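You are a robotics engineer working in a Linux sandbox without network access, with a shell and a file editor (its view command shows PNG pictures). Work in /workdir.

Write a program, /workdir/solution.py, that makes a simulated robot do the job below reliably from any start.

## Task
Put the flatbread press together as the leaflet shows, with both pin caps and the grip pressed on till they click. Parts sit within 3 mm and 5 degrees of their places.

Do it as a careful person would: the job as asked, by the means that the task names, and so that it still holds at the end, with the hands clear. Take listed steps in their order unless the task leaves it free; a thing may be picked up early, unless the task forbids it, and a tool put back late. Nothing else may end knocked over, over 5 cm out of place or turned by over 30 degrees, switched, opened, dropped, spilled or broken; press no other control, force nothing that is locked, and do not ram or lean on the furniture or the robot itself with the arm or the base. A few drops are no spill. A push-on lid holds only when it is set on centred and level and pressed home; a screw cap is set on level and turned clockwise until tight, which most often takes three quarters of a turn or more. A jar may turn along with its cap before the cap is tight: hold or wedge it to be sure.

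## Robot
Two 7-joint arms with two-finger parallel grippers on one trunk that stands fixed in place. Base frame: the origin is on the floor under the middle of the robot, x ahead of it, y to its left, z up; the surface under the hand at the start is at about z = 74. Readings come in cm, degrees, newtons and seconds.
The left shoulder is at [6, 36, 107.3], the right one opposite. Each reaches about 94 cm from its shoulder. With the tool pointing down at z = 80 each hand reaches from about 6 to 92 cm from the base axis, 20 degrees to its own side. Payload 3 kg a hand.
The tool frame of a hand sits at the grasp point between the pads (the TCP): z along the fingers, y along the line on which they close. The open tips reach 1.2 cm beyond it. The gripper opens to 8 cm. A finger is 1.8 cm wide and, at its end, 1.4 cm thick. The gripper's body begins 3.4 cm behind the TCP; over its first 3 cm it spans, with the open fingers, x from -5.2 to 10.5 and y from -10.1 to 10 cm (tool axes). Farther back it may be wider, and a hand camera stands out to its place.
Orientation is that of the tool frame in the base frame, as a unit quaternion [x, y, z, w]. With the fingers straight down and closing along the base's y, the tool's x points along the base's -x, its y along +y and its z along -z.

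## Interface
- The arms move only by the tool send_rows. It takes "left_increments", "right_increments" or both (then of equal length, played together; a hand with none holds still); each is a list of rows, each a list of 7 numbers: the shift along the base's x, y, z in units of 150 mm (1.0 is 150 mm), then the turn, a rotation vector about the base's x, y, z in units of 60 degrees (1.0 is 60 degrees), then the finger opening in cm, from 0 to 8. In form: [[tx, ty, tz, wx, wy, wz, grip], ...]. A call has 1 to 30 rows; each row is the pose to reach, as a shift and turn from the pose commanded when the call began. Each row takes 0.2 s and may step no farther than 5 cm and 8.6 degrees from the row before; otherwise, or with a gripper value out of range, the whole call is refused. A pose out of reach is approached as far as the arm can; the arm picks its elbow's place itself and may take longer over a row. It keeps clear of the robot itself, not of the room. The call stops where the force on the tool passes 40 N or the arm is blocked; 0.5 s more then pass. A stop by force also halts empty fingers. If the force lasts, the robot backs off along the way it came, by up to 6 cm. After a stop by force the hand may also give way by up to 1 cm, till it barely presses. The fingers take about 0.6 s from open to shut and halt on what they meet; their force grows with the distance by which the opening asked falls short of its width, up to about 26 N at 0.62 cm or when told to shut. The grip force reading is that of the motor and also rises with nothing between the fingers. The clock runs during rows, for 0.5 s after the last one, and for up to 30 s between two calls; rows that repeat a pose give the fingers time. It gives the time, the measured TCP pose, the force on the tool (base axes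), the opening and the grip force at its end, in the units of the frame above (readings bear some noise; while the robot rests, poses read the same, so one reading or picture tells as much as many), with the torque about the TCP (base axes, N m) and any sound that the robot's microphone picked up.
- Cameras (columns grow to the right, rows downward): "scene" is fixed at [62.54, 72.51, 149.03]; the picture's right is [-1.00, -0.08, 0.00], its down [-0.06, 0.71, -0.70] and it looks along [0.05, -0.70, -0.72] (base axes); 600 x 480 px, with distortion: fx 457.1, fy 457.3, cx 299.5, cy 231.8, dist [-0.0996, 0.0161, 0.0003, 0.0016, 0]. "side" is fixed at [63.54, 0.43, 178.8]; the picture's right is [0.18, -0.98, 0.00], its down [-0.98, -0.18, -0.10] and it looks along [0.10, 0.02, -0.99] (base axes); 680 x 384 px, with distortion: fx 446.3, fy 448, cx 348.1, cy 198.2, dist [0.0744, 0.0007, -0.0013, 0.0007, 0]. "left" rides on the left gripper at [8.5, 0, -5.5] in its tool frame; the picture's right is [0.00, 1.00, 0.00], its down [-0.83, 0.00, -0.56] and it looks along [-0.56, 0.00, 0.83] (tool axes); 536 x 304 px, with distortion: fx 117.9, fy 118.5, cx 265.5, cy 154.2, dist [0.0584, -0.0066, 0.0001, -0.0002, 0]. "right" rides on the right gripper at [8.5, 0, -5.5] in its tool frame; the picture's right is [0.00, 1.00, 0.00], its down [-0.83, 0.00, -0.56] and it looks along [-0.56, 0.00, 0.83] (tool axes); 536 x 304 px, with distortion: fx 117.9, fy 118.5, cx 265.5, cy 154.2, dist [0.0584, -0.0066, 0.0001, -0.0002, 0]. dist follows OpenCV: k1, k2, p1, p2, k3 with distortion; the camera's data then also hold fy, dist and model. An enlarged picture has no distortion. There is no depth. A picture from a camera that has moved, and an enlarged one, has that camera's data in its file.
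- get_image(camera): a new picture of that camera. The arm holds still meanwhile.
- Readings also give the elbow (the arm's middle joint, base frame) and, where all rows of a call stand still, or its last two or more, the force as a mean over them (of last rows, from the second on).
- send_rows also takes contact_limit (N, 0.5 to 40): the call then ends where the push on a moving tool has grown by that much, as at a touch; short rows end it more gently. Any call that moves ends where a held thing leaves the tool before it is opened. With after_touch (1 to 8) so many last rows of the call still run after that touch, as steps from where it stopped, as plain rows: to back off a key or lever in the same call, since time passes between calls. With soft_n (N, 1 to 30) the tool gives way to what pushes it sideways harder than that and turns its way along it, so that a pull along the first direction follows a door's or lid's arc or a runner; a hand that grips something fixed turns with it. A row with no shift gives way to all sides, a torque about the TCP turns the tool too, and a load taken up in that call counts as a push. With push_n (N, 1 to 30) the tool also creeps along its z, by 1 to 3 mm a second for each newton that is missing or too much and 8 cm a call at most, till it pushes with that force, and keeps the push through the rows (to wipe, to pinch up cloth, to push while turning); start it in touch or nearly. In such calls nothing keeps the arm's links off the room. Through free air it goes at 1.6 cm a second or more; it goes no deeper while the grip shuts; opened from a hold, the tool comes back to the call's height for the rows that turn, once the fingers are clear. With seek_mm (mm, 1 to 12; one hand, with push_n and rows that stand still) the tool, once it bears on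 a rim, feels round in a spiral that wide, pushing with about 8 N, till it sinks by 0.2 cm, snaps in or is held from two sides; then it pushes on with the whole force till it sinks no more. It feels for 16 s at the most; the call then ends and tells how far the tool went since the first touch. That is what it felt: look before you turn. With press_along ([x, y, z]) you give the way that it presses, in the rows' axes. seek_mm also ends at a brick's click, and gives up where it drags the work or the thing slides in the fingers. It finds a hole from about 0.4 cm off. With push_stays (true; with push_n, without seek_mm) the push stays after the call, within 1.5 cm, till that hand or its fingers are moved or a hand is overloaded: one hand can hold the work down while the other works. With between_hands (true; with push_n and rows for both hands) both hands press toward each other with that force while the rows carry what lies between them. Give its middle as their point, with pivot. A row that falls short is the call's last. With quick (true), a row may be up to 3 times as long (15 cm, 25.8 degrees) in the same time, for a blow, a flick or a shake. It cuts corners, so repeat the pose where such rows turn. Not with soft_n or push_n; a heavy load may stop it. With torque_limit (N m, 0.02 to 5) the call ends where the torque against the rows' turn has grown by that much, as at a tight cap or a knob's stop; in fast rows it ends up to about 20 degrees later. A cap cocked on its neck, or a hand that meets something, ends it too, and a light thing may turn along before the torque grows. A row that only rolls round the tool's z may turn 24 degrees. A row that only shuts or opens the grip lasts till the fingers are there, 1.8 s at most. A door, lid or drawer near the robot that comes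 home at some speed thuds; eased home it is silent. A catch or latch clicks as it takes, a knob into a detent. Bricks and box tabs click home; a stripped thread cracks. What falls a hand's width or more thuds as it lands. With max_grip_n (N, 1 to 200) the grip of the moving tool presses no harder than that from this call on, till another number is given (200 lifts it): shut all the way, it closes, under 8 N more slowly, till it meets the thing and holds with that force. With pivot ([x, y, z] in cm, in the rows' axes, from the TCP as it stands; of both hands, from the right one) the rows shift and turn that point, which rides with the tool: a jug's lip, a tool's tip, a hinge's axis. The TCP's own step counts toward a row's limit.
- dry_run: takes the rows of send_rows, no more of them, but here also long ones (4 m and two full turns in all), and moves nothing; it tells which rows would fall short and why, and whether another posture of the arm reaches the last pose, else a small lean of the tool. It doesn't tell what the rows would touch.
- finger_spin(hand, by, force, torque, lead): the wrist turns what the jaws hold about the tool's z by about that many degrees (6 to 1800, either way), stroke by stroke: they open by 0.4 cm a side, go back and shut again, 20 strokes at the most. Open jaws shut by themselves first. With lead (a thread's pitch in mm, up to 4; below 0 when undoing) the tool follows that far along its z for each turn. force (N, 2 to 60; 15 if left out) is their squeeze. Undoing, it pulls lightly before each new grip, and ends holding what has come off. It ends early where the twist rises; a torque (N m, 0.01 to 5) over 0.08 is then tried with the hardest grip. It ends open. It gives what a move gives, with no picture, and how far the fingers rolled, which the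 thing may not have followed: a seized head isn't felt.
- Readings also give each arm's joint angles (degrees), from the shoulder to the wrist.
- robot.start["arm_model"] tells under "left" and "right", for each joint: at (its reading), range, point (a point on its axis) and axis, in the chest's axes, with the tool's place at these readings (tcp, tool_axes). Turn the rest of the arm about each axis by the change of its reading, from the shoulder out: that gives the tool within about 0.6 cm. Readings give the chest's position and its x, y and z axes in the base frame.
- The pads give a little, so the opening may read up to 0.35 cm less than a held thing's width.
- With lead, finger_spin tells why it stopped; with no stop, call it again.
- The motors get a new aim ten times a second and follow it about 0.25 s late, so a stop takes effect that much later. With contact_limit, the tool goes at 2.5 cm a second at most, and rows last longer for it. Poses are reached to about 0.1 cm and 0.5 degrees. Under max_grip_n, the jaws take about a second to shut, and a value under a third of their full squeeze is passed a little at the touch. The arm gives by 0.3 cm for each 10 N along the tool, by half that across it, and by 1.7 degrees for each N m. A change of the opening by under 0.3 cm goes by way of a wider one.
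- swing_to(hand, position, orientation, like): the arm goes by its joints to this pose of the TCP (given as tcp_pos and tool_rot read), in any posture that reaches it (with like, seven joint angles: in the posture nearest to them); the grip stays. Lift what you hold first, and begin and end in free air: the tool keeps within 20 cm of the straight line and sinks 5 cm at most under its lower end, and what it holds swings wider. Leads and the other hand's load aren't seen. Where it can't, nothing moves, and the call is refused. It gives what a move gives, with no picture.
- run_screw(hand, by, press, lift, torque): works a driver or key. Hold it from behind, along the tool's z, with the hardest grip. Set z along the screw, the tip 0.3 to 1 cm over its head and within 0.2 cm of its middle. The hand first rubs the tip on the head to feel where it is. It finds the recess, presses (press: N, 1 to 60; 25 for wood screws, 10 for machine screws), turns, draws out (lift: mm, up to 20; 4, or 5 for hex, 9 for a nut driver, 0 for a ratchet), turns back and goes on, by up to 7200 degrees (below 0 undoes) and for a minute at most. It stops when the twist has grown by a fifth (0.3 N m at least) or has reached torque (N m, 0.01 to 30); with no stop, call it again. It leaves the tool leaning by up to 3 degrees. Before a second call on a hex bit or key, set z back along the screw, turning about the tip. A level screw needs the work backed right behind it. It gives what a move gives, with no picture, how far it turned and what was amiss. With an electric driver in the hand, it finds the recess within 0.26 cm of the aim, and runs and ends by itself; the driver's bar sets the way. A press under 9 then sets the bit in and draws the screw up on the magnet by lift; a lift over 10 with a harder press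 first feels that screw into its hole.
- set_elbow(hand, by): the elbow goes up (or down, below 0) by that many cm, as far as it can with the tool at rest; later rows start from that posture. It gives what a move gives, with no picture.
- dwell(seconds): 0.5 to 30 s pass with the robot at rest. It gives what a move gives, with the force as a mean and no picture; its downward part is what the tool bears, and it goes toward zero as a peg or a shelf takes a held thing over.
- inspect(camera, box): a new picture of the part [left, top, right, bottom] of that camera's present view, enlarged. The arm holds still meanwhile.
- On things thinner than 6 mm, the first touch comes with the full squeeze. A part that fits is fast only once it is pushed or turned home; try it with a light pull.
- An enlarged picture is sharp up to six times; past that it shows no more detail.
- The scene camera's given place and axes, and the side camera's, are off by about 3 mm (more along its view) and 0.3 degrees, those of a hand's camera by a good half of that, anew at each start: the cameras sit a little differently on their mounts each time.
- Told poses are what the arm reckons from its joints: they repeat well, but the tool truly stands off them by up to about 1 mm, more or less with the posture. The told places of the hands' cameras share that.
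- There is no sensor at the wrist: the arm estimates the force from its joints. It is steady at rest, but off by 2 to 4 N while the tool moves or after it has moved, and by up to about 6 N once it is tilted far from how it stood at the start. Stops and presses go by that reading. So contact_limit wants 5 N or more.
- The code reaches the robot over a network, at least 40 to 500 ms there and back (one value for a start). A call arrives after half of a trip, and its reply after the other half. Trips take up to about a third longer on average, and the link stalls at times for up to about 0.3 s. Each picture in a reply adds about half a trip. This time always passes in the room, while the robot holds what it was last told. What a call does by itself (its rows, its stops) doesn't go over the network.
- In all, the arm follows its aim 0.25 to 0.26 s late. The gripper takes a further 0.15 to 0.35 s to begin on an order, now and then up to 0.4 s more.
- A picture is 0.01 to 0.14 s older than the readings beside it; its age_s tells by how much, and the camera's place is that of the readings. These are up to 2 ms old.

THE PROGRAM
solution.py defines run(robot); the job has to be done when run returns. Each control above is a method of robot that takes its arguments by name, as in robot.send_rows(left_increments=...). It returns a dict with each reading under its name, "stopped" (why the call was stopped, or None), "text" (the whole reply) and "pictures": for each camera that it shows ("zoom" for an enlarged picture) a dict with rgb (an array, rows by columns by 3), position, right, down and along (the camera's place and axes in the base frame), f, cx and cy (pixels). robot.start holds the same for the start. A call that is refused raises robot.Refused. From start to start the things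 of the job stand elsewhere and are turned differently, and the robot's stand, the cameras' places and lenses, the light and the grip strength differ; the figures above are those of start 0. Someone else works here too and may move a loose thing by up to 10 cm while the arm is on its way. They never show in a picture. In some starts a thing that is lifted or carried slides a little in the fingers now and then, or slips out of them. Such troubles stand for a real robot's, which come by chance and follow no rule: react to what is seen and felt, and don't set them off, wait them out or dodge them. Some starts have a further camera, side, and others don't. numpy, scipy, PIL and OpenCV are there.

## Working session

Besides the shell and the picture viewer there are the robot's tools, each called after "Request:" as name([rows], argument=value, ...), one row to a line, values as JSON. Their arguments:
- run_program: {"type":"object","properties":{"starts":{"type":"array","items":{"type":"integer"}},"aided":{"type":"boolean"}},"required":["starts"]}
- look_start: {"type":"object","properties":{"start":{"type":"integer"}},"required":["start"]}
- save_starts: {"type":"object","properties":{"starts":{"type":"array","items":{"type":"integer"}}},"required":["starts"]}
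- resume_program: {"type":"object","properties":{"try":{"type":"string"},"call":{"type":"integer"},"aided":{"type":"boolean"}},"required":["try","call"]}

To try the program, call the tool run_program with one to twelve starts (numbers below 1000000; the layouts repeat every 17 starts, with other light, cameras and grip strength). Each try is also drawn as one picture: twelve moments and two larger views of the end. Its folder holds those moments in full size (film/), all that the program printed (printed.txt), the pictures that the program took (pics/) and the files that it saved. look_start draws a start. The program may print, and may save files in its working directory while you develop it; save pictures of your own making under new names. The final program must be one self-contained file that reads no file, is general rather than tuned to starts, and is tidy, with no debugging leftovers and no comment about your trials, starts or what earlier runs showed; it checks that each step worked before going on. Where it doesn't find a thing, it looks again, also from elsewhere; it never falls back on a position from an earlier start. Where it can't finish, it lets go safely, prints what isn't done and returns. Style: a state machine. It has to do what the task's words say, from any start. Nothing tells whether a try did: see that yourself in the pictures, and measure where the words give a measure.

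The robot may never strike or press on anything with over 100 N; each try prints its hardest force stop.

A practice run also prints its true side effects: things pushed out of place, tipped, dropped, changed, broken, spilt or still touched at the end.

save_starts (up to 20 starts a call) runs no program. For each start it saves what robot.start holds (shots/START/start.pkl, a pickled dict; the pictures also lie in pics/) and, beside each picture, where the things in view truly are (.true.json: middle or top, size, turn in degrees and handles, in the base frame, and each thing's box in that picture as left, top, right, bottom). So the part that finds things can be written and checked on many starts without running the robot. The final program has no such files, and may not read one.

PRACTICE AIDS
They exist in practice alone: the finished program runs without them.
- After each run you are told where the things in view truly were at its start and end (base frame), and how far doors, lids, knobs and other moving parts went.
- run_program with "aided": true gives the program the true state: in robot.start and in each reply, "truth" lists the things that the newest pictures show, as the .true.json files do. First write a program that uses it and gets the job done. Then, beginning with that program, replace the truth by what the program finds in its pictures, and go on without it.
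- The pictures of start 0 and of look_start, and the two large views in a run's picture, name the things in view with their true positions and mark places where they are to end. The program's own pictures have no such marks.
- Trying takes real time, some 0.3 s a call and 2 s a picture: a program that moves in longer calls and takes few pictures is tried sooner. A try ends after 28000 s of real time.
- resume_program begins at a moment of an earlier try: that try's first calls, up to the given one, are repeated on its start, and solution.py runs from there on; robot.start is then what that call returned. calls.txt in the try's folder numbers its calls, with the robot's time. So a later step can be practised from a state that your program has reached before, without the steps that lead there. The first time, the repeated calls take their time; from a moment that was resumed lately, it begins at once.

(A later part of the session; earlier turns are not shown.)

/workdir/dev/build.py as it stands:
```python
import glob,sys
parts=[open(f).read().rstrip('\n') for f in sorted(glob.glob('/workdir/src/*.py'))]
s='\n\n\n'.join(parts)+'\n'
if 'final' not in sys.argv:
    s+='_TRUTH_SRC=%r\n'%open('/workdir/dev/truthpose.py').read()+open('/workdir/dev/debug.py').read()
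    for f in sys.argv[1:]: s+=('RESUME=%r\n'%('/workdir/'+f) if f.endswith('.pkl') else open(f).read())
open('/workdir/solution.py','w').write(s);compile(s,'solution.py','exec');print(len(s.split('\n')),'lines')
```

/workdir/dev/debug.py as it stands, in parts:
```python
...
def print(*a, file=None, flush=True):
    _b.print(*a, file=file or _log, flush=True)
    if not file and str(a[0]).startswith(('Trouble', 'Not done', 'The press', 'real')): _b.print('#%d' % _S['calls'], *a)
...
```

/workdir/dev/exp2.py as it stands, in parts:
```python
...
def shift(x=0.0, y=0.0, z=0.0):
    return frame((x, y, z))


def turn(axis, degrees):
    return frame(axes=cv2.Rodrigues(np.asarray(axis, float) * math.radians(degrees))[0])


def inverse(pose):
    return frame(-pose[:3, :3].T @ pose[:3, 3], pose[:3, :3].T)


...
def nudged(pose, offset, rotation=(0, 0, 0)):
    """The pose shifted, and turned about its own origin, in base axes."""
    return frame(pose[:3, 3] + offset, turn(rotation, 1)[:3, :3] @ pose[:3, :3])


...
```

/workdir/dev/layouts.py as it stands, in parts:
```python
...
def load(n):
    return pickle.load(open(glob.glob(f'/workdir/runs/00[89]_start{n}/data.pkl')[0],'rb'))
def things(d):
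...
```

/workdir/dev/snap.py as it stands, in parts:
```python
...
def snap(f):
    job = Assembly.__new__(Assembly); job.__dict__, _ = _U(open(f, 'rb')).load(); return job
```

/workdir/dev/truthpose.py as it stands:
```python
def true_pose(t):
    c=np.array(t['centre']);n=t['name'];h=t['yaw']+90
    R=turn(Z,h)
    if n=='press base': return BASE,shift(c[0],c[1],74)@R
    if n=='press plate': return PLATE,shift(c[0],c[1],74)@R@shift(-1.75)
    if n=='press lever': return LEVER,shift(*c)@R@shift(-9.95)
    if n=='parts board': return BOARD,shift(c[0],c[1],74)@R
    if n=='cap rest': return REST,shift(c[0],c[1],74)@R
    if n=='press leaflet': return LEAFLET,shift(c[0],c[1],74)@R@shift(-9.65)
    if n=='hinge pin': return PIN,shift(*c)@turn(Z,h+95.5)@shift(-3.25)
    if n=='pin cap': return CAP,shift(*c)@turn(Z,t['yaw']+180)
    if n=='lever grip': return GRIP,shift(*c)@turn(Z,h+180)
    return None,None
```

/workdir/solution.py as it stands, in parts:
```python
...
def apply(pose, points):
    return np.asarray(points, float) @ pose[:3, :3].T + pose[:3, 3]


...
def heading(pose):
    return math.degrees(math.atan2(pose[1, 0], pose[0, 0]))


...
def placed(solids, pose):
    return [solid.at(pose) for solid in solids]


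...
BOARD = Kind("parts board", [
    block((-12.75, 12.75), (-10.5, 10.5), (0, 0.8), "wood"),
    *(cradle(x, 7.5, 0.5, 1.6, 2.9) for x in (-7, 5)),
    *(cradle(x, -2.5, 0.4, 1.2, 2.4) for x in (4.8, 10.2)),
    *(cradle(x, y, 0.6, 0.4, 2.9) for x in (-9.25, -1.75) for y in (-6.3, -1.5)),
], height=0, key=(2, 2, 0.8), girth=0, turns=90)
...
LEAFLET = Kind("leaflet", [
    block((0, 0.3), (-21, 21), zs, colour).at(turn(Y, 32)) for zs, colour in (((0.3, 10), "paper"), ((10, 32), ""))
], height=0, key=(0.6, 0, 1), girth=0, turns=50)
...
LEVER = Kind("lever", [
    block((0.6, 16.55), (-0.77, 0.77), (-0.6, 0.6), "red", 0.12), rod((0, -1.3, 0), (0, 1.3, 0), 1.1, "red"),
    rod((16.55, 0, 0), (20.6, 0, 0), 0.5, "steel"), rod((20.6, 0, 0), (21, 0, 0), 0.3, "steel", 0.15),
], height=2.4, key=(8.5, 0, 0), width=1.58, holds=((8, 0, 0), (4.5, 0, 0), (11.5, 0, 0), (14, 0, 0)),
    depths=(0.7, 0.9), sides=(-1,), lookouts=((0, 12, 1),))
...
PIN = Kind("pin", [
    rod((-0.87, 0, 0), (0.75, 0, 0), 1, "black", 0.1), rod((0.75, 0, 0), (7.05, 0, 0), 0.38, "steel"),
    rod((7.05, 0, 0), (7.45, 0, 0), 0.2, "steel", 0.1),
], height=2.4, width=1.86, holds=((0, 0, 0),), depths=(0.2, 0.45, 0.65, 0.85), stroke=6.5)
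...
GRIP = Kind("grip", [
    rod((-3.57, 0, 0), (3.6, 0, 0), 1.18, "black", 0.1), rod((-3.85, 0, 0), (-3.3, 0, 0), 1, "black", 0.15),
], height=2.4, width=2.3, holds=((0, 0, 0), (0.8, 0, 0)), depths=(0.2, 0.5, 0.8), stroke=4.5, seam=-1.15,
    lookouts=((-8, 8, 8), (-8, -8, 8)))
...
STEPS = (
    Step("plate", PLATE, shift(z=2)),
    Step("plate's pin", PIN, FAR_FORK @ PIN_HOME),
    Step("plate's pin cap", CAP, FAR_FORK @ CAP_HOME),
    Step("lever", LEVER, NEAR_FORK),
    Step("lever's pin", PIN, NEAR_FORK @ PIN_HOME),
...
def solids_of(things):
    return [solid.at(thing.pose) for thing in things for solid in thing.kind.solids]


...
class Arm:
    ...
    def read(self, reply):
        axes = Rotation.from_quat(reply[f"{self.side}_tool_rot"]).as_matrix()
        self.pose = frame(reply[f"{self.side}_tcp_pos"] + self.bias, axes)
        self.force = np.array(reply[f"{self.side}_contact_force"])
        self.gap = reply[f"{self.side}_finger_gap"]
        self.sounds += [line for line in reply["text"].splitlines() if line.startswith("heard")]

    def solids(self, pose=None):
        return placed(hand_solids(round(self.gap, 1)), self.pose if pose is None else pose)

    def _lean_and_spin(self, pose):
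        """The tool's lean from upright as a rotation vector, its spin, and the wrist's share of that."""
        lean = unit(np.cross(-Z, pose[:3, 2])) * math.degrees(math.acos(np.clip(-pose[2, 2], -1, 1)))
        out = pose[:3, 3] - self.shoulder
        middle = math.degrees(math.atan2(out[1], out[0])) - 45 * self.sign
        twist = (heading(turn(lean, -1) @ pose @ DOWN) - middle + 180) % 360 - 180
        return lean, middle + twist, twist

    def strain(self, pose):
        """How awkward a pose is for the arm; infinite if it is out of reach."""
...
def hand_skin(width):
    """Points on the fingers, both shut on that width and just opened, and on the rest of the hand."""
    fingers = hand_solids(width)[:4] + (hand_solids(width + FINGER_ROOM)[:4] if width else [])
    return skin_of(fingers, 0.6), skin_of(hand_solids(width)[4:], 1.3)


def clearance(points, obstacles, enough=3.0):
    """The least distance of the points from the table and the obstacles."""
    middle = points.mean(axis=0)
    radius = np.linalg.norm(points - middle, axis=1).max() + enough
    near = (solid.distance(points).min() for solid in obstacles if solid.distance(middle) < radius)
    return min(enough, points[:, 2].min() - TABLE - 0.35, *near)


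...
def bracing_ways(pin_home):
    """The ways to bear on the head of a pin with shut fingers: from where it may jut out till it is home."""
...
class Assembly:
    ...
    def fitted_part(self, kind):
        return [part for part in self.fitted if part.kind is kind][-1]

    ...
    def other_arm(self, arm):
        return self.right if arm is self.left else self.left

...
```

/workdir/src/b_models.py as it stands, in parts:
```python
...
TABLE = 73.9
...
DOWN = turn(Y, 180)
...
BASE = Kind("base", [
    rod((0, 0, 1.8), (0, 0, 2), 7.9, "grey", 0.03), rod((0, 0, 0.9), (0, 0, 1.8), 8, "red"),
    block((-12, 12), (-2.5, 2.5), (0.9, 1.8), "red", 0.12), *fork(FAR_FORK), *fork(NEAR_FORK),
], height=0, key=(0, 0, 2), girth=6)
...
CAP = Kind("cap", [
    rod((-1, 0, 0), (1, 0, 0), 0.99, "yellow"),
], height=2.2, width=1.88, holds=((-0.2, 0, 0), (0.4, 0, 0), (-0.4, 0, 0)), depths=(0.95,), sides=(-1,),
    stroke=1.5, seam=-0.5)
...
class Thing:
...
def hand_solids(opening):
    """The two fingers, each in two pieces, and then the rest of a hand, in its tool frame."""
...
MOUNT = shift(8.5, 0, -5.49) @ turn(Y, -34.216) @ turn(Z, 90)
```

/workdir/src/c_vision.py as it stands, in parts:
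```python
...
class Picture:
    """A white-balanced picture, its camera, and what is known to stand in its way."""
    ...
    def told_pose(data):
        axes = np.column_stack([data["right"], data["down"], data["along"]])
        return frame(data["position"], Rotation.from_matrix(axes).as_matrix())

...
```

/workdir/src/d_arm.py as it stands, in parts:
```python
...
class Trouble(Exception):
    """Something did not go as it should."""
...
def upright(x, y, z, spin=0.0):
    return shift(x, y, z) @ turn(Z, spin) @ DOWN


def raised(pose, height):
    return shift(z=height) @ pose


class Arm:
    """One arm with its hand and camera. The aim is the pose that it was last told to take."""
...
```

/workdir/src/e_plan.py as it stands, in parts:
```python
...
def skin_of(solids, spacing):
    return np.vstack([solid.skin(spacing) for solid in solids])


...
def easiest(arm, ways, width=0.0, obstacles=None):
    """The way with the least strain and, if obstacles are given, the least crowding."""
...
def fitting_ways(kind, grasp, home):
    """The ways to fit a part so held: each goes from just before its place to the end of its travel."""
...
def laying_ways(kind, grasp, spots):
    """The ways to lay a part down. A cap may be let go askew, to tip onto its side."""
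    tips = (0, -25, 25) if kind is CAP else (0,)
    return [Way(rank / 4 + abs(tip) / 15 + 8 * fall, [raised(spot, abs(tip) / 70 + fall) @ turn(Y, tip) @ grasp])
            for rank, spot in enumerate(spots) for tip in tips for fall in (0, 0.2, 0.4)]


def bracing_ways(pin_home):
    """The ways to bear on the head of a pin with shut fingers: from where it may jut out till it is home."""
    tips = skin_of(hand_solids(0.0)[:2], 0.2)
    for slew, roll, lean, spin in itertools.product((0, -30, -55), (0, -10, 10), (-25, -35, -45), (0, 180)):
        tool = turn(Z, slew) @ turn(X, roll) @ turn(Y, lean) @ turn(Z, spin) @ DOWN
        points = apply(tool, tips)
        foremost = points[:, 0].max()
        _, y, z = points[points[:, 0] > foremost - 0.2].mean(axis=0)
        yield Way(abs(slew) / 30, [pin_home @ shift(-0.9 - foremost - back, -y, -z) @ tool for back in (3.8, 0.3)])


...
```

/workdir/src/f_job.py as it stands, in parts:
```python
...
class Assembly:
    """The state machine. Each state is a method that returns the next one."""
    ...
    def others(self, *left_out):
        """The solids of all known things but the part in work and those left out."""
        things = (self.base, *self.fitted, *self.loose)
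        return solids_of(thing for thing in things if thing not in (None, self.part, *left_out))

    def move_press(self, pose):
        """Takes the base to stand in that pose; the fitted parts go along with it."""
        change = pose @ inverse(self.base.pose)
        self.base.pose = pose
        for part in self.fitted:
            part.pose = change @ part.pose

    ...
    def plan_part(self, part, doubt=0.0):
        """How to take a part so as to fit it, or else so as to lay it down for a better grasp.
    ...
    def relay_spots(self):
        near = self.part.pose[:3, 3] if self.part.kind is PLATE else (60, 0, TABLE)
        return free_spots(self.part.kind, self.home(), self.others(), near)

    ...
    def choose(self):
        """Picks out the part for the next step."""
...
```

```bash
cd /workdir && python3 dev/build.py && cat dev/snap.py dev/load.py; ls -d runs/*start{10,27,44,61,78,95}
```

```text
1631 lines
# exec(open('dev/snap.py').read()); job=snap('runs/X/stN_state.pkl')
import glob,pickle as _pk,numpy as np
exec('\n\n'.join(open(f).read() for f in sorted(glob.glob('/workdir/src/*.py'))))
np.set_printoptions(precision=2, suppress=True, linewidth=200)
_OBJ = {k.name: k for k in (BASE, BOARD, REST, LEAFLET, PLATE, LEVER, PIN, CAP, GRIP)}
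_OBJ['toppled'] = TOPPLED_LEVER; _OBJ['robot']=None
_OBJ.update({c.__name__: c for c in (Thing, Arm, Way, Plan, Picture, Solid, Fit)})
class _U(_pk.Unpickler):
    def persistent_load(s, k): return _OBJ[k]
def snap(f):
    job = Assembly.__new__(Assembly); job.__dict__, _ = _U(open(f, 'rb')).load(); return job
import glob,sys,pickle,os
sys.path.insert(0,'/workdir/dev')
from mont import mont
for _f in sorted(glob.glob('/workdir/src/*.py')):
    exec(compile(open(_f).read(),_f,'exec'))
np.set_printoptions(precision=3,suppress=True,linewidth=170)
def overlay(pic,solids,others=(),spacing=0.15,im=None):
    if im is None: im=np.clip(pic.rgb,0,255).astype(np.uint8).copy()
    c=Contour(pic,solids,others,0.1,spacing)
    if len(c.points):
        o,t=c.match(np.zeros(len(c.points)),0.03)
        for p,w in zip(c.pixels,t):
            cv2.circle(im,(int(p[0]*16),int(p[1]*16)),12,(0,255,0) if w>0.2 else (255,0,255),-1,cv2.LINE_AA,4)
    return im
runs/004_start10
runs/009_start27
runs/019_start10
runs/027_start61ls: cannot access 'runs/*start44': No such file or directory
ls: cannot access 'runs/*start78': No such file or directory
ls: cannot access 'runs/*start95': No such file or directory
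```

Request:
run_program(starts=[112], aided=true)

```text
start 112: the program ran to its end; ended at 485 s after 242 calls; force stops 0; side effects: none; picture: runs/037_start112/film.png
truly, at the start (base frame, cm): press plate middle [67.6, 39.0, 76.0], turned 71.0 degrees; press lever middle [74.5, -5.6, 77.0], turned -90.0 degrees; hinge pin middle [72.5, -17.6, 77.0], turned -96.0 degrees; hinge pin middle [65.0, -17.5, 77.0], turned -96.0 degrees; pin cap middle [85.4, 33.2, 76.6], turned 87.0 degrees; pin cap middle [85.8, 40.2, 76.6], turned 87.0 degrees; lever grip middle [81.8, -15.6, 77.0], turned -90.0 degrees; press base middle [72.0, 13.5, 77.8], turned -90.0 degrees; parts board middle [74.3, -13.1, 75.5], turned -90.0 degrees; cap rest middle [85.6, 36.7, 75.1], turned -93.0 degrees
truly, at the end (base frame, cm): press plate middle [73.8, 13.5, 78.0], turned -90.0 degrees; press lever middle [71.5, 13.5, 80.6], turned -91.0 degrees; hinge pin middle [61.6, 13.4, 80.5], turned -2.0 degrees; hinge pin middle [82.4, 13.4, 77.5], turned 0.0 degrees; pin cap middle [82.4, 17.2, 77.5], turned 0.0 degrees; pin cap middle [61.6, 17.2, 80.5], turned 0.0 degrees; lever grip middle [82.0, 13.4, 80.6], turned -90.0 degrees; cap rest middle [85.6, 36.6, 75.1], turned -95.0 degrees; press base middle [72.0, 13.5, 77.8], turned -90.0 degrees; parts board middle [74.3, -12.7, 75.5], turned -91.0 degrees
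#209 Trouble: the fingers closed to 2.13 cm, which is not the grip.
#242 The press is put together.
#242 real 655s cpu 51s pictures 60
```

```bash
cd /workdir && cp bak/final_035.py solution.py; ls runs/037_start112/*brace* ; grep -n "seek\|^\[" runs/037_start112/log.txt | head -50; cat > /tmp/br.py <<'E'
exec(open('/workdir/dev/snap.py').read())
import sys
f=sys.argv[1]
job=snap(f)
helper, pin = job.other_arm(job.arm), job.fitted_part(PIN)
home = job.base.pose @ STEPS[len(job.fitted) - 1].home
hand = [solid for pose in (job.arm.aim, *job.way.poses) for solid in job.arm.solids(pose)]
print('arm',job.arm.side,job.arm._lean_and_spin(job.way.poses[0]), 'shoulder',helper.shoulder)
print([(t.kind.name,t.pose[:3,3],heading(t.pose)) for t in job.loose])
opts=list(itertools.product((0, -30, -55), (0, -10, 10), (-25, -35, -45), (0, 180)))
for o,w in zip(opts,bracing_ways(home)):
    s=[helper.strain(p) for p in w.poses]
    def spare(pose):
        wrist = (pose[:3, 3] - helper.shoulder) @ pose[:3, :3] - 20.7 * Z
        return 71.6 - math.hypot(wrist[2], math.hypot(*wrist[:2]) - 8.8)
    r={}
    for name,obs in (('hand',hand),('press',solids_of([job.base,*job.fitted[:-1]])+placed(PIN.solids,home)),*((t.kind.name,solids_of([t])) for t in job.loose if t.kind in (LEAFLET,BOARD,LEVER,GRIP))):
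        fi=min(clearance(apply(p,hand_skin(0.0)[0]),obs) for p in w.poses); bo=min(clearance(apply(p,hand_skin(0.0)[1]),obs) for p in w.poses)
        if fi<-0.05 or bo<0.8: r[name]=(round(fi,2),round(bo,2))
    print(o,'spare %.1f'%min(map(spare,w.poses)),'tw %.0f'%helper._lean_and_spin(w.poses[1])[2],r)
E
python3 /tmp/br.py $(ls runs/037_start112/*brace* | sort -t t -k4 -n | tail -1)
```

```text
runs/037_start112/st170_brace.pkl
runs/037_start112/st86_brace.pkl
1:[3s #4] survey 
2:    seek v4 leaflet q0.98 [95.95  5.08 73.9 ] h19.4 p0.0
3:    seek v8 leaflet q0.88 [95.99  4.96 73.9 ] h17.6 p0.0
4:    seek v7 base q0.93 [71.92 13.42 73.9 ] h-0.1 p0.0 ERR [-0.08 -0.08 -0.05] (-90.0,0)
5:    seek v7 plate q0.98 [69.15 38.29 73.84] h161.1 p0.5 ERR [-0.07 -0.1  -0.14] (71.0,0)
6:    seek v7 cap q0.99 [85.46 33.02 76.34] h-91.7 p-5.1 ERR [ 0.06 -0.18 -0.26] (87.0,90)
7:    seek v7 lever q0.97 [64.46 -5.54 77.08] h-0.5 p0.1 ERR [-0.1  -0.02  0.1 ] (-90.0,90)
8:    seek v7 cap q0.98 [85.83 40.07 76.33] h-90.2 p-3.8 ERR [ 0.03 -0.13 -0.27] (87.0,90)
9:    seek v7 grip q0.91 [ 81.32 -15.61  77.16] h179.4 p-0.1 ERR [-0.33 -0.01  0.16] (-90.0,91)
10:    seek v7 pin q0.96 [ 65.05 -20.78  76.84] h90.7 p0.0 ERR [ 0.01 -0.03 -0.15] (-96.0,90)
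11:    seek v7 pin q0.90 [ 72.55 -20.82  76.93] h89.6 p1.1 ERR [ 0.07  0.03 -0.  ] (-96.0,90)
12:    seek v7 parts board q0.90 [ 74.32 -13.07  73.9 ] h-0.3 p-0.0 ERR [ 0.02  0.03 -0.15] (-90.0,0)
13:    seek v7 cap rest q0.96 [85.8  36.53 73.9 ] h-3.0 p-0.0 ERR [ 0.2  -0.17 -0.15] (-93.0,0)
14:[17s #18] approach 
16:[52s #23] pick left cost 0.2 lean [-0.  0.] spin -19
20:[64s #28] carry 
24:[74s #33] line_up 
29:[78s #37] seat 
32:[86s #39] release 
33:[90s #42] check 
37:[96s #47] approach 
39:[106s #51] pick left cost 2.9 lean [ -0. -20.] spin -90
43:[118s #56] carry 
47:[124s #60] line_up 
50:[126s #62] slide_on 
53:[135s #65] release 
54:[140s #68] check 
58:[145s #73] approach 
60:[151s #77] pick left cost 1.8 lean [ -1. -12.] spin -93
64:[163s #82] carry 
68:[168s #86] brace 
71:[186s #91] line_up 
74:[187s #93] slide_on 
76:[192s #95] press 
80:[195s #98] release 
82:[209s #103] approach 
84:[216s #108] pick left cost 1.2 lean [ -0. -10.] spin -1
88:[227s #112] carry 
92:[236s #117] line_up 
95:[238s #119] seat 
98:[245s #121] release 
99:[249s #123] check 
103:[254s #128] approach 
105:[267s #134] pick right cost 1.1 lean [ 0. -0.] spin 90
109:[279s #139] carry 
113:[285s #143] line_up 
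116:[286s #145] slide_on 
119:[295s #148] release 
120:[300s #151] check 
124:[305s #156] approach 
arm left (array([-0.62,  0.01,  0.  ]), -90.66777759658314, -29.14436097835005) shoulder [  6.02 -36.   107.29]
[('leaflet', array([95.95,  5.08, 73.9 ]), 19.439967538724183), ('cap', array([85.81, 40.09, 76.56]), -94.0636346275236), ('grip', array([ 81.32, -15.61,  77.16]), 179.40698755561976), ('parts board', array([ 74.32, -13.07,  73.9 ]), -0.3115243977058071), ('cap rest', array([85.8 , 36.53, 73.9 ]), -3.032734998427728)]
(0, 0, -25, 0) spare 14.1 tw 6 {}
(0, 0, -25, 180) spare 14.1 tw -174 {'hand': (3.0, np.float64(-0.19))}
(0, 0, -35, 0) spare 15.2 tw 6 {}
(0, 0, -35, 180) spare 15.2 tw -174 {'hand': (3.0, np.float64(0.45))}
(0, 0, -45, 0) spare 15.8 tw 6 {}
(0, 0, -45, 180) spare 15.8 tw -174 {}
(0, -10, -25, 0) spare 16.1 tw 8 {}
(0, -10, -25, 180) spare 16.1 tw -172 {'hand': (3.0, np.float64(-0.19))}
(0, -10, -35, 0) spare 16.9 tw 9 {}
(0, -10, -35, 180) spare 16.9 tw -171 {'hand': (3.0, np.float64(0.54))}
(0, -10, -45, 0) spare 17.3 tw 10 {}
(0, -10, -45, 180) spare 17.3 tw -170 {}
(0, 10, -25, 0) spare 11.6 tw 4 {}
(0, 10, -25, 180) spare 11.6 tw -176 {'hand': (3.0, np.float64(-0.19))}
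(0, 10, -35, 0) spare 13.0 tw 3 {}
(0, 10, -35, 180) spare 13.0 tw -177 {'hand': (3.0, np.float64(0.54))}
(0, 10, -45, 0) spare 14.1 tw 2 {}
(0, 10, -45, 180) spare 14.1 tw -178 {}
(-30, 0, -25, 0) spare 16.1 tw -23 {}
(-30, 0, -25, 180) spare 16.1 tw 157 {'hand': (3.0, np.float64(0.34))}
(-30, 0, -35, 0) spare 17.7 tw -23 {}
(-30, 0, -35, 180) spare 17.8 tw 157 {}
(-30, 0, -45, 0) spare 18.6 tw -23 {}
(-30, 0, -45, 180) spare 18.6 tw 157 {}
(-30, -10, -25, 0) spare 17.0 tw -21 {}
(-30, -10, -25, 180) spare 17.0 tw 159 {'hand': (3.0, np.float64(-0.22))}
(-30, -10, -35, 0) spare 18.4 tw -20 {}
(-30, -10, -35, 180) spare 18.4 tw 160 {'hand': (3.0, np.float64(-0.04))}
(-30, -10, -45, 0) spare 18.9 tw -19 {}
(-30, -10, -45, 180) spare 18.9 tw 161 {}
(-30, 10, -25, 0) spare 15.0 tw -25 {}
(-30, 10, -25, 180) spare 15.0 tw 155 {}
(-30, 10, -35, 0) spare 16.9 tw -26 {}
(-30, 10, -35, 180) spare 16.9 tw 154 {}
(-30, 10, -45, 0) spare 18.1 tw -27 {}
(-30, 10, -45, 180) spare 18.1 tw 153 {}
(-55, 0, -25, 0) spare 17.1 tw -49 {'hand': (3.0, np.float64(-0.16))}
(-55, 0, -25, 180) spare 17.1 tw 131 {'hand': (3.0, np.float64(-0.16))}
(-55, 0, -35, 0) spare 18.7 tw -49 {'hand': (3.0, np.float64(0.37))}
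(-55, 0, -35, 180) spare 18.7 tw 131 {'hand': (3.0, np.float64(0.37))}
(-55, 0, -45, 0) spare 19.4 tw -49 {}
(-55, 0, -45, 180) spare 19.4 tw 131 {}
(-55, -10, -25, 0) spare 16.8 tw -46 {'hand': (3.0, np.float64(-1.05))}
(-55, -10, -25, 180) spare 16.8 tw 134 {'hand': (3.0, np.float64(-1.05))}
(-55, -10, -35, 0) spare 18.6 tw -45 {'hand': (3.0, np.float64(0.1))}
(-55, -10, -35, 180) spare 18.6 tw 135 {'hand': (3.0, np.float64(0.1))}
(-55, -10, -45, 0) spare 19.4 tw -44 {}
(-55, -10, -45, 180) spare 19.4 tw 136 {}
(-55, 10, -25, 0) spare 17.2 tw -51 {'hand': (3.0, np.float64(0.68))}
(-55, 10, -25, 180) spare 17.2 tw 129 {'hand': (3.0, np.float64(0.68))}
(-55, 10, -35, 0) spare 18.7 tw -52 {}
(-55, 10, -35, 180) spare 18.7 tw 128 {}
(-55, 10, -45, 0) spare 19.3 tw -53 {}
(-55, 10, -45, 180) spare 19.3 tw 127 {}
```

```bash
cd /workdir && python3 /tmp/br.py runs/037_start112/st86_brace.pkl | sed 's/np.float64//g' | awk 'NR<=2 || $0 !~ /spare -/'; sed -n 36,80p runs/037_start112/log.txt; python3 - <<'E'
import json,glob,numpy as np
exec(open('/workdir/dev/snap.py').read())
for f in sorted(glob.glob('/workdir/runs/036_start112/pics/*zoom.json'))[18:30]:
    d=json.load(open(f)); 
    if 'position' not in d: print(d.keys()); break
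    T=Picture.told_pose(d)@inverse(MOUNT); print(f[-13:],T[:3,3],T[:3,2],T[:3,0])
E
```

```text
arm left (array([-0.62, -8.  ,  0.  ]), -90.03067057300271, -32.74953255012906) shoulder [  6.02 -36.   107.29]
[('leaflet', array([95.95,  5.08, 73.9 ]), 19.439967538724183), ('cap', array([85.34, 33.13, 76.58]), -92.88503900734763), ('lever', array([64.46, -5.54, 77.08]), -0.4567939766235709), ('cap', array([85.83, 40.07, 76.33]), -90.2248567965663), ('grip', array([ 81.32, -15.61,  77.16]), 179.40698755561976), ('pin', array([ 72.55, -20.82,  76.93]), 89.63426576061971), ('parts board', array([ 74.32, -13.07,  73.9 ]), -0.3115243977058071), ('cap rest', array([85.8 , 36.53, 73.9 ]), -3.032734998427728)]
(-30, 0, -45, 0) spare 0.6 tw -14 {'hand': ((1.98), (0.11)), 'press': ((0.33), (0.11)), 'leaflet': ((1.98), (0.11)), 'lever': ((1.98), (-0.45)), 'grip': ((1.98), (0.11)), 'parts board': ((1.98), (-0.34))}
(-30, 0, -45, 180) spare 0.6 tw 166 {}
(-30, -10, -35, 0) spare 0.6 tw -11 {'lever': ((2.14), (-0.19)), 'parts board': ((2.14), (0.32))}
(-30, -10, -35, 180) spare 0.6 tw 169 {'hand': ((2.14), (0.27))}
(-30, -10, -45, 0) spare 1.3 tw -10 {'hand': ((1.98), (0.17)), 'press': ((0.33), (0.17)), 'leaflet': ((1.98), (0.17)), 'lever': ((1.98), (-0.58)), 'grip': ((1.98), (0.17)), 'parts board': ((1.98), (-0.28))}
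(-30, -10, -45, 180) spare 1.3 tw 170 {'press': ((0.33), (0.68))}
(-55, 0, -35, 0) spare 1.2 tw -39 {'hand': ((2.13), (0.3)), 'press': ((0.33), (-0.32)), 'lever': ((2.13), (-0.15))}
(-55, 0, -35, 180) spare 1.2 tw 141 {'hand': ((2.13), (0.3)), 'press': ((0.33), (-0.32))}
(-55, 0, -45, 0) spare 2.0 tw -39 {'hand': ((1.98), (0.11)), 'press': ((0.33), (-0.46)), 'leaflet': ((1.98), (0.11)), 'lever': ((1.98), (0.11)), 'grip': ((1.98), (0.11)), 'parts board': ((1.98), (-0.34))}
(-55, 0, -45, 180) spare 2.0 tw 141 {'press': ((0.33), (-0.46))}
(-55, -10, -35, 0) spare 1.3 tw -36 {'hand': ((2.03), (-0.16)), 'press': ((0.33), (-0.56)), 'lever': ((2.03), (-0.15))}
(-55, -10, -35, 180) spare 1.3 tw 144 {'hand': ((2.03), (-0.16)), 'press': ((0.33), (-0.56))}
(-55, -10, -45, 0) spare 2.1 tw -35 {'hand': ((1.89), (0.09)), 'press': ((0.33), (-0.68)), 'leaflet': ((1.89), (0.09)), 'lever': ((1.89), (0.09)), 'grip': ((1.89), (0.09)), 'parts board': ((1.89), (-0.15))}
(-55, -10, -45, 180) spare 2.1 tw 145 {'hand': ((1.89), (0.65)), 'press': ((0.33), (-0.68))}
(-55, 10, -35, 0) spare 1.0 tw -43 {'lever': ((1.72), (-0.09))}
(-55, 10, -35, 180) spare 1.0 tw 137 {'lever': ((1.72), (0.26))}
(-55, 10, -45, 0) spare 1.9 tw -44 {'hand': ((1.61), (-0.19)), 'press': ((0.33), (-0.19)), 'leaflet': ((1.61), (-0.19)), 'lever': ((1.61), (-0.19)), 'grip': ((1.61), (-0.19)), 'parts board': ((1.61), (-0.39))}
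(-55, 10, -45, 180) spare 1.9 tw 136 {'press': ((0.33), (0.45)), 'lever': ((1.61), (-0.05))}
The plate is in place.
[96s #47] approach 
    part v18 q0.93/224 pin [ 64.91 -20.83  76.91] h89.6 p-0.0 ERR [-0.07 -0.08 -0.09] (-96.0,90)
[106s #51] pick left cost 2.9 lean [ -0. -20.] spin -90
      #54 l [64.92, -20.96, 77.2] F [-2.2, 2.4, 0.3] gap 3.21 0.0 
      #55 l [64.91, -20.93, 77.1] gap 1.89 36.0
      #56 l [65.0, -20.91, 80.54] gap 1.89 36.1
[118s #56] carry 
    load v19 q0.94/116 off [ 0.06 -0.   -0.03] h-0.6 p-0.7 ERR [-0.04 -0.13 -0.19] (-7.0,89)
    load v20 q0.89/110 off [ 0.12 -0.01  0.  ] h-0.9 p1.3 ERR [-0.06 -0.02  0.04] (-7.0,89)
    press v20 q0.97/75 [71.93 13.4  73.9 ] h0.4 p0.0 ERR [-0.07 -0.1  -0.05] (-90.0,0)
[124s #60] line_up 
    load v21 q0.92/110 off [0.15 0.   0.01] h-0.9 p2.5 ERR [-0.06 -0.03  0.06] (7.0,91)
    press v21 q0.90/68 [71.95 13.39 73.9 ] h0.4 p0.0 ERR [-0.05 -0.11 -0.05] (-90.0,0)
[126s #62] slide_on 
      #64 l [82.41, 8.62, 77.78] F [0.9, -0.6, 1.3] gap 1.89 36.2 
      #65 l [82.43, 9.16, 77.76] F [0.0, -0.9, -0.2] gap 1.89 36.3 
[135s #65] release 
[140s #68] check 
    part v23 q0.89/123 pin [82.3   9.3  77.45] h87.8 p-0.0 ERR [ 0.03 -0.06 -0.15] (-27.0,89)
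    press v23 q0.84/266 [71.95 13.61 73.9 ] h-0.7 p0.0 ERR [-0.05  0.11 -0.05] (-90.0,0)
The plate's pin is in place.
[145s #73] approach 
    part v25 q0.95/67 cap [85.34 33.13 76.58] h-92.9 p-0.0 ERR [-0.06 -0.07 -0.02] (87.0,90) mouth 0.33/-0.40
[151s #77] pick left cost 1.8 lean [ -1. -12.] spin -93
      #80 l [85.23, 33.36, 77.55] F [0.6, 0.8, -1.2] gap 3.27 0.1 
      #81 l [85.23, 33.36, 77.58] gap 1.89 36.2
      #82 l [85.19, 33.35, 81.01] gap 1.89 36.0
[163s #82] carry 
    load v26 q0.82/34 off [ 0.04  0.01 -0.05] h0.0 p-0.5 ERR [-0.09 -0.08 -0.02] (119.0,91)
    load v27 q0.83/33 off [ 0.05  0.01 -0.06] h0.0 p-0.6 ERR [-0.04 -0.05 -0.01] (12.0,91)
    press v27 q0.98/290 [71.81 13.48 73.9 ] h0.0 p0.0 ERR [-0.19 -0.02 -0.05] (-90.0,0)
[168s #86] brace 
      #90 r [82.0, 3.35, 77.77] F [-0.3, -0.7, -1.2] gap 0.0 28.1 
      #91 r [81.99, 7.22, 77.8] F [0.5, -0.9, -0.4] gap 0.0 28.5 
[186s #91] line_up 
    load v28 q0.77/34 off [ 0.05  0.01 -0.06] h0.0 p-0.6 ERR [-0.1  -0.12 -0.02] (13.0,91)
    press v28 q1.00/70 [71.82 13.43 73.9 ] h0.3 p0.0 ERR [-0.18 -0.07 -0.05] (-90.0,0)
[187s #93] slide_on 
      #95 l [82.16, 17.37, 78.49] F [-1.3, 3.0, -0.3] gap 1.89 36.0 
[192s #95] press 
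      #96 r [81.99, 7.2, 77.79] F [0.8, -1.2, 0.2] gap 0.0 27.7 
      #97 r [82.01, 7.31, 77.78] F [0.4, -2.7, 0.1] gap 0.0 27.7 
      #98 r [82.02, 7.36, 77.8] F [-0.5, -3.7, 0.2] gap 0.0 28.2 ['heard: snap']
[195s #98] release 
071_zoom.json [ 64.84 -20.91  80.6 ] [ 0.34 -0.   -0.94] [0.01 1.   0.  ]
073_zoom.json [82.24  2.94 83.72] [ 0.28  0.01 -0.96] [-0.02  1.    0.01]
077_zoom.json [82.37  2.83 79.63] [ 0.27 -0.02 -0.96] [-0.02  1.   -0.02]
083_zoom.json [82.45  2.8  79.74] [ 0.28 -0.03 -0.96] [-0.02  1.   -0.04]
089_zoom.json [82.43  2.87 79.58] [ 0.28 -0.04 -0.96] [-0.01  1.   -0.05]
100_zoom.json [73.29  9.47 84.89] [ 0.27 -0.04 -0.96] [-0.01  1.   -0.05]
102_zoom.json [80.23  9.58 84.89] [ 0.28 -0.04 -0.96] [-0.01  1.   -0.04]
104_zoom.json [76.86 34.06 84.93] [ 0.21 -0.1  -0.97] [ 0.04  1.   -0.09]
106_zoom.json [83.81 33.87 84.83] [ 0.2  -0.09 -0.98] [ 0.04  1.   -0.08]
114_zoom.json [85.13 33.37 81.05] [ 0.21 -0.02 -0.98] [ 0.06  1.   -0.  ]
116_zoom.json [82.31 19.57 84.49] [ 0.14 -0.01 -0.99] [ 0.01  1.   -0.01]
122_zoom.json [82.   19.55 84.89] [ 0.14 -0.01 -0.99] [ 0.    1.   -0.01]
```

```bash
cd /workdir && cat dev/t_plan.py; cat dev/layouts.py; cat > /tmp/br2.py <<'E'
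exec(open('/workdir/dev/snap.py').read())
import sys,time
job=snap(sys.argv[1])
helper, pin = job.other_arm(job.arm), job.fitted_part(PIN)
home = job.base.pose @ STEPS[len(job.fitted) - 1].home
hand = [solid for pose in (job.arm.aim, *job.way.poses) for solid in job.arm.solids(pose)]
obs=job.others(pin)+placed(PIN.solids,home)+hand
tips = skin_of(hand_solids(0.0)[:2], 0.2)
def spare(pose):
    wrist = (pose[:3, 3] - helper.shoulder) @ pose[:3, :3] - 20.7 * Z
    return 71.6 - math.hypot(wrist[2], math.hypot(*wrist[:2]) - 8.8)
res=[]
for slew, roll, lean, spin in itertools.product(range(0,-91,-5), range(-20,21,5), range(-25,-56,-5), (0, 180)):
    tool = turn(Z, slew) @ turn(X, roll) @ turn(Y, lean) @ turn(Z, spin) @ DOWN
    points = apply(tool, tips); foremost = points[:, 0].max()
    _, y, z = points[points[:, 0] > foremost - 0.2].mean(axis=0)
    ps=[home @ shift(-0.9 - foremost - back, -y, -z) @ tool for back in (3.8, 0.3)]
    if max(map(helper.strain,ps))==math.inf: continue
    fi=min(clearance(apply(p,hand_skin(0.0)[0]),obs) for p in ps); bo=min(clearance(apply(p,hand_skin(0.0)[1]),obs) for p in ps)
    if fi>-0.05 and bo>0.25: res.append((round(bo,2),round(fi,2),round(min(map(spare,ps)),2),round(helper._lean_and_spin(ps[1])[2]),(slew,roll,lean,spin)))
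print(len(res))
for r in sorted(res,reverse=True): print(*r)
E
python3 /tmp/br2.py runs/037_start112/st86_brace.pkl
```

```text
exec(open('/workdir/dev/load.py').read());exec(open('/workdir/dev/truthpose.py').read())
import time
LAY=pickle.load(open('/workdir/dev/layouts.pkl','rb'))
def fake(side):
    a=Arm.__new__(Arm);a.side=side;a.sign=1 if side=='left' else -1;a.shoulder=np.array([6,36*a.sign,107.3]);a.gap=1.9;a.aim=upright(57,43*a.sign,88);return a
arms=[fake('left'),fake('right')]
def desc(a,T):
    l,s,t=a._lean_and_spin(T);return '(%d,%d|%d)'%(*l[:2],s)
for n in map(int,sys.argv[1:]):
    things=[Thing(k,raised(T,-.1)) for k,T in map(true_pose,LAY[n])];base=[t for t in things if t.kind is BASE][0];done=[]
    for st in STEPS:
        t0=time.time()
        part=max((t for t in things if t.kind is st.kind and t not in done),key=lambda t:-t.pose[0,3]);home=base.pose@st.home;out=''
        obs=solids_of(t for t in things if t is not part)
        p=plan_taking(arms,part,obs,lambda g:fitting_ways(st.kind,g,home))
        if not p:
            spots=free_spots(st.kind,home,obs,np.array([60,0,74]) if st.kind.stroke else part.pose[:3,3])
            p=plan_taking(arms,part,obs,lambda g:laying_ways(st.kind,g,spots))
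            if p:
                part.pose=easiest(p.arm,laying_ways(st.kind,p.grasp,spots),st.kind.width,obs).poses[0]@inverse(p.grasp)
                out='RELAY %s %s %s '%(p.arm.side[0],desc(p.arm,p.tool),part.pose[:2,3])
                p=plan_taking(arms,part,obs,lambda g:fitting_ways(st.kind,g,home))
        if p:
            w=easiest(p.arm,fitting_ways(st.kind,p.grasp,home),st.kind.width,obs)
            out+='%s %.1f %s %s rest%.1f'%(p.arm.side[0],p.cost,desc(p.arm,p.tool),desc(p.arm,w.poses[-1]),apart(w.poses[-1]@inverse(p.grasp),home)[0])
            if st.kind is CAP:
                b=easiest(arms[1],bracing_ways(done[-1].pose),0.,obs+arms[0].solids(w.poses[-1])+arms[0].solids(raised(w.poses[0],4)))
                out+=' brace %.1f %s'%(b.cost,desc(arms[1],b.poses[-1]) if b.poses else None)
        else: out+='NONE'
        print(n,st.name,out,'%.0fs'%(time.time()-t0))
        part.pose=home;done.append(part)
import pickle,glob
def load(n):
    return pickle.load(open(glob.glob(f'/workdir/runs/00[89]_start{n}/data.pkl')[0],'rb'))
def things(d):
    out={}
    for k,v in d.items():
        for t in (v.get('truth') or []) if isinstance(v,dict) else []:
            out[(t['name'],round(t['centre'][0]/3),round(t['centre'][1]/3))]=t
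    res=[]
    for t in out.values():
        if not any(u['name']==t['name'] and abs(u['centre'][0]-t['centre'][0])+abs(u['centre'][1]-t['centre'][1])<2 for u in res): res.append(t)
    return res
if __name__=='__main__':
    allt={}
    for n in range(17,34):
        d=load(n);T=things(d);allt[n%17]=T
        print(n%17,[(t['name'],t['centre'],t['size'],t['yaw']) for t in T if 'leaf' in t['name'] or 'rest' in t['name']],[ (t['name'],t['centre']) for t in T if not any(k in t['name'] for k in('press','pin','rest','grip','board'))])
    pickle.dump(allt,open('/workdir/dev/layouts.pkl','wb'))
    print(T[0])
16
1.36 0.33 0.5 149 (-45, 5, -35, 180)
0.94 0.33 1.14 149 (-45, 5, -40, 180)
0.8 0.33 0.84 144 (-50, 5, -35, 180)
0.64 0.33 1.39 144 (-50, 5, -40, 180)
0.56 0.33 1.51 149 (-45, 5, -45, 180)
0.5 0.33 0.39 139 (-55, 5, -30, 180)
0.49 0.33 0.85 147 (-45, 10, -40, 180)
0.47 0.33 0.39 -41 (-55, 5, -30, 0)
0.46 0.33 1.13 139 (-55, 5, -35, 180)
0.36 0.33 0.3 146 (-50, 0, -30, 180)
0.34 0.33 1.25 132 (-60, 10, -35, 180)
0.34 0.33 1.25 -48 (-60, 10, -35, 0)
0.33 0.33 1.31 147 (-45, 10, -45, 180)
0.29 0.33 1.7 148 (-45, 5, -50, 180)
0.28 0.33 1.76 144 (-50, 5, -45, 180)
0.26 0.33 0.98 137 (-55, 10, -35, 180)
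```

```bash
cd /workdir && nproc && python3 - <<'E'
s=open('src/e_plan.py').read()
old="""    for slew, roll, lean, spin in itertools.product((0, -30, -55), (0, -10, 10), (-25, -35, -45), (0, 180)):
"""
new="""    slews, rolls, leans = range(-60, 1, 5), range(-10, 11, 5), range(-45, -24, 5)
    for slew, roll, lean, spin in itertools.product(slews, rolls, leans, (0, 180)):
"""
assert old in s
open('src/e_plan.py','w').write(s.replace(old,new))
E
cat > dev/t_mc.py <<'E'
# Monte-Carlo of the planner over layouts with noisy beliefs: python3 dev/t_mc.py REPS layout...
import os
os.environ['OMP_NUM_THREADS']=os.environ['OPENBLAS_NUM_THREADS']='1'
exec(open('/workdir/dev/load.py').read());exec(open('/workdir/dev/truthpose.py').read())
import time,multiprocessing as mp
LAY=pickle.load(open('/workdir/dev/layouts.pkl','rb'))
def fake(side):
    a=Arm.__new__(Arm);a.side=side;a.sign=1 if side=='left' else -1;a.shoulder=np.array([6,36*a.sign,107.3]);a.gap=1.9;a.aim=a.pose=upright(57,43*a.sign,88);a.load=None;return a
def one(arg):
    n,seed=arg;rng=np.random.default_rng(seed*100+n)
    def noisy(T,s=.1,z=.08,a=.5): return nudged(T,rng.normal(0,(s,s,z)),(0,0,rng.normal(0,a)))
    truth={};things=[]
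    for k,T in map(true_pose,LAY[n]):
        T=raised(T,-.1 if not k.holds else -.04);t=Thing(k,noisy(T,.15,.1 if k.holds else 0,1));truth[t]=T;things.append(t)
    job=Assembly.__new__(Assembly);job.left,job.right=job.arms=[fake('left'),fake('right')]
    job.base=[t for t in things if t.kind is BASE][0];job.loose=[t for t in things if t is not job.base];job.fitted=[];job.shunned=[];job.relays=0;job.part=None
    out=[]
    for st in STEPS:
        job.relays=0;o=''
        try:
            job.choose();part=job.part
            for _ in range(4):
                part.pose=noisy(part.pose,.06,.0,1); 
                if not job.relays: part.pose[2,3]=truth[part][2,3]+rng.normal(0,.05)
                p=job.plan_part(part)
                if not p: raise Trouble('NOTAKE')
                job.move_press(noisy(truth[job.base],.08,0,.4))
                g=noisy(p.grasp,.03,.03,.4)
                w=easiest(p.arm,fitting_ways(st.kind,g,job.home()),st.kind.width,job.others())
                o+='%s%.0f'%(p.arm.side[0],p.cost)
                if w.poses: break
                l=easiest(p.arm,laying_ways(st.kind,g,job.relay_spots()),st.kind.width,job.others());job.relays+=1
                if l.poses: part.pose=l.poses[0]@inverse(g); part.pose=raised(part.pose,TABLE+.1-apply(part.pose,skin_of(st.kind.solids,.5))[:,2].min())
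                o+='>' if l.poses else '<'
            else: raise Trouble('NOFIT')
            if st.kind is CAP:
                pin=job.fitted_part(PIN);home=job.base.pose@STEPS[len(job.fitted)-1].home
                hand=[s for pose in (raised(w.poses[0],4),*w.poses) for s in p.arm.solids(pose)]
                b=easiest(job.other_arm(p.arm),bracing_ways(home),0.,job.others(pin)+placed(PIN.solids,home)+hand)
                o+='/b%.1f'%b.cost
        except Trouble as e: o+='FAIL(%s)'%e; part=job.part
        out.append(o);part.pose=job.home();job.loose.remove(part);job.fitted.append(part);job.part=None
    return n,seed,out
if __name__=='__main__':
    with mp.Pool(os.cpu_count()) as P:
        for n,seed,out in P.imap(one,[(int(n),s) for n in sys.argv[2:] for s in range(int(sys.argv[1]))]): print(n,seed,*out,flush=True)
E
time timeout 560 python3 dev/t_mc.py 1 $(seq 0 16)
```

```text
2
0 0 l1 r5 l2/b3.4 r1 r1 l2/b0.8 r10>l2
1 0 l0 r5 l2/b2.9 r1 r1 l2/b0.8 r10>l3
2 0 l0 r4 l2/b2.7 r1 r1 l2/b0.8 r9>l5
3 0 l0 l3 l2/b4.5 l1 r1 l2/b0.8 r10>l2
4 0 l1 r5 l2/b2.7 r1 r1 l2/b0.8 r10>l3
5 0 l8>l1 r3 l2/b1.5 r1 r2 l2/b0.7 r6
6 0 l1 l3 l2/b4.4 l1 r1 l2/b0.8 r9>l3
7 0 l0 r3 l2/b1.4 r1 r1 l2/b0.7 r7
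8 0 l0 r2 l2/b1.7 r1 r1 l2/b0.7 r6
9 0 l1 r2 l3/b1.5 r1 r1 l2/b0.7 r4
10 0 l0 l3 l2/b4.6 l1 r1 l2/b0.8 r10>l3
11 0 l1 r2 l3/b1.1 r1 r1 l2/b0.7 r4
12 0 l8>l1 r3 l2/b1.8 r1 r1 l2/b0.7 r7>l3
13 0 l0 r3 l2/b1.7 r1 r1 l2/b0.7 r7
14 0 l1 r3 l2/b1.8 r1 r1 l2/b0.7 r7
15 0 l0 r2 l3/b1.4 r1 r1 l2/b0.7 r7
16 0 l1 r2 l3/b1.6 r1 r1 l2/b0.7 r4
real	1m3.462s
user	2m2.219s
sys	0m0.110s
```

```bash
cd /workdir && (timeout 3000 python3 dev/t_mc.py 12 3 6 10 0 1 2 4 5 7 8 9 11 12 13 14 15 16 > /tmp/mc.txt 2>&1; echo done); grep -c . /tmp/mc.txt; grep "FAIL\|inf\|<\|Error" /tmp/mc.txt
```

```text
Still running in the background as job /tmp/bash_jobs.1000/fde00874198b (pid 8438).
```

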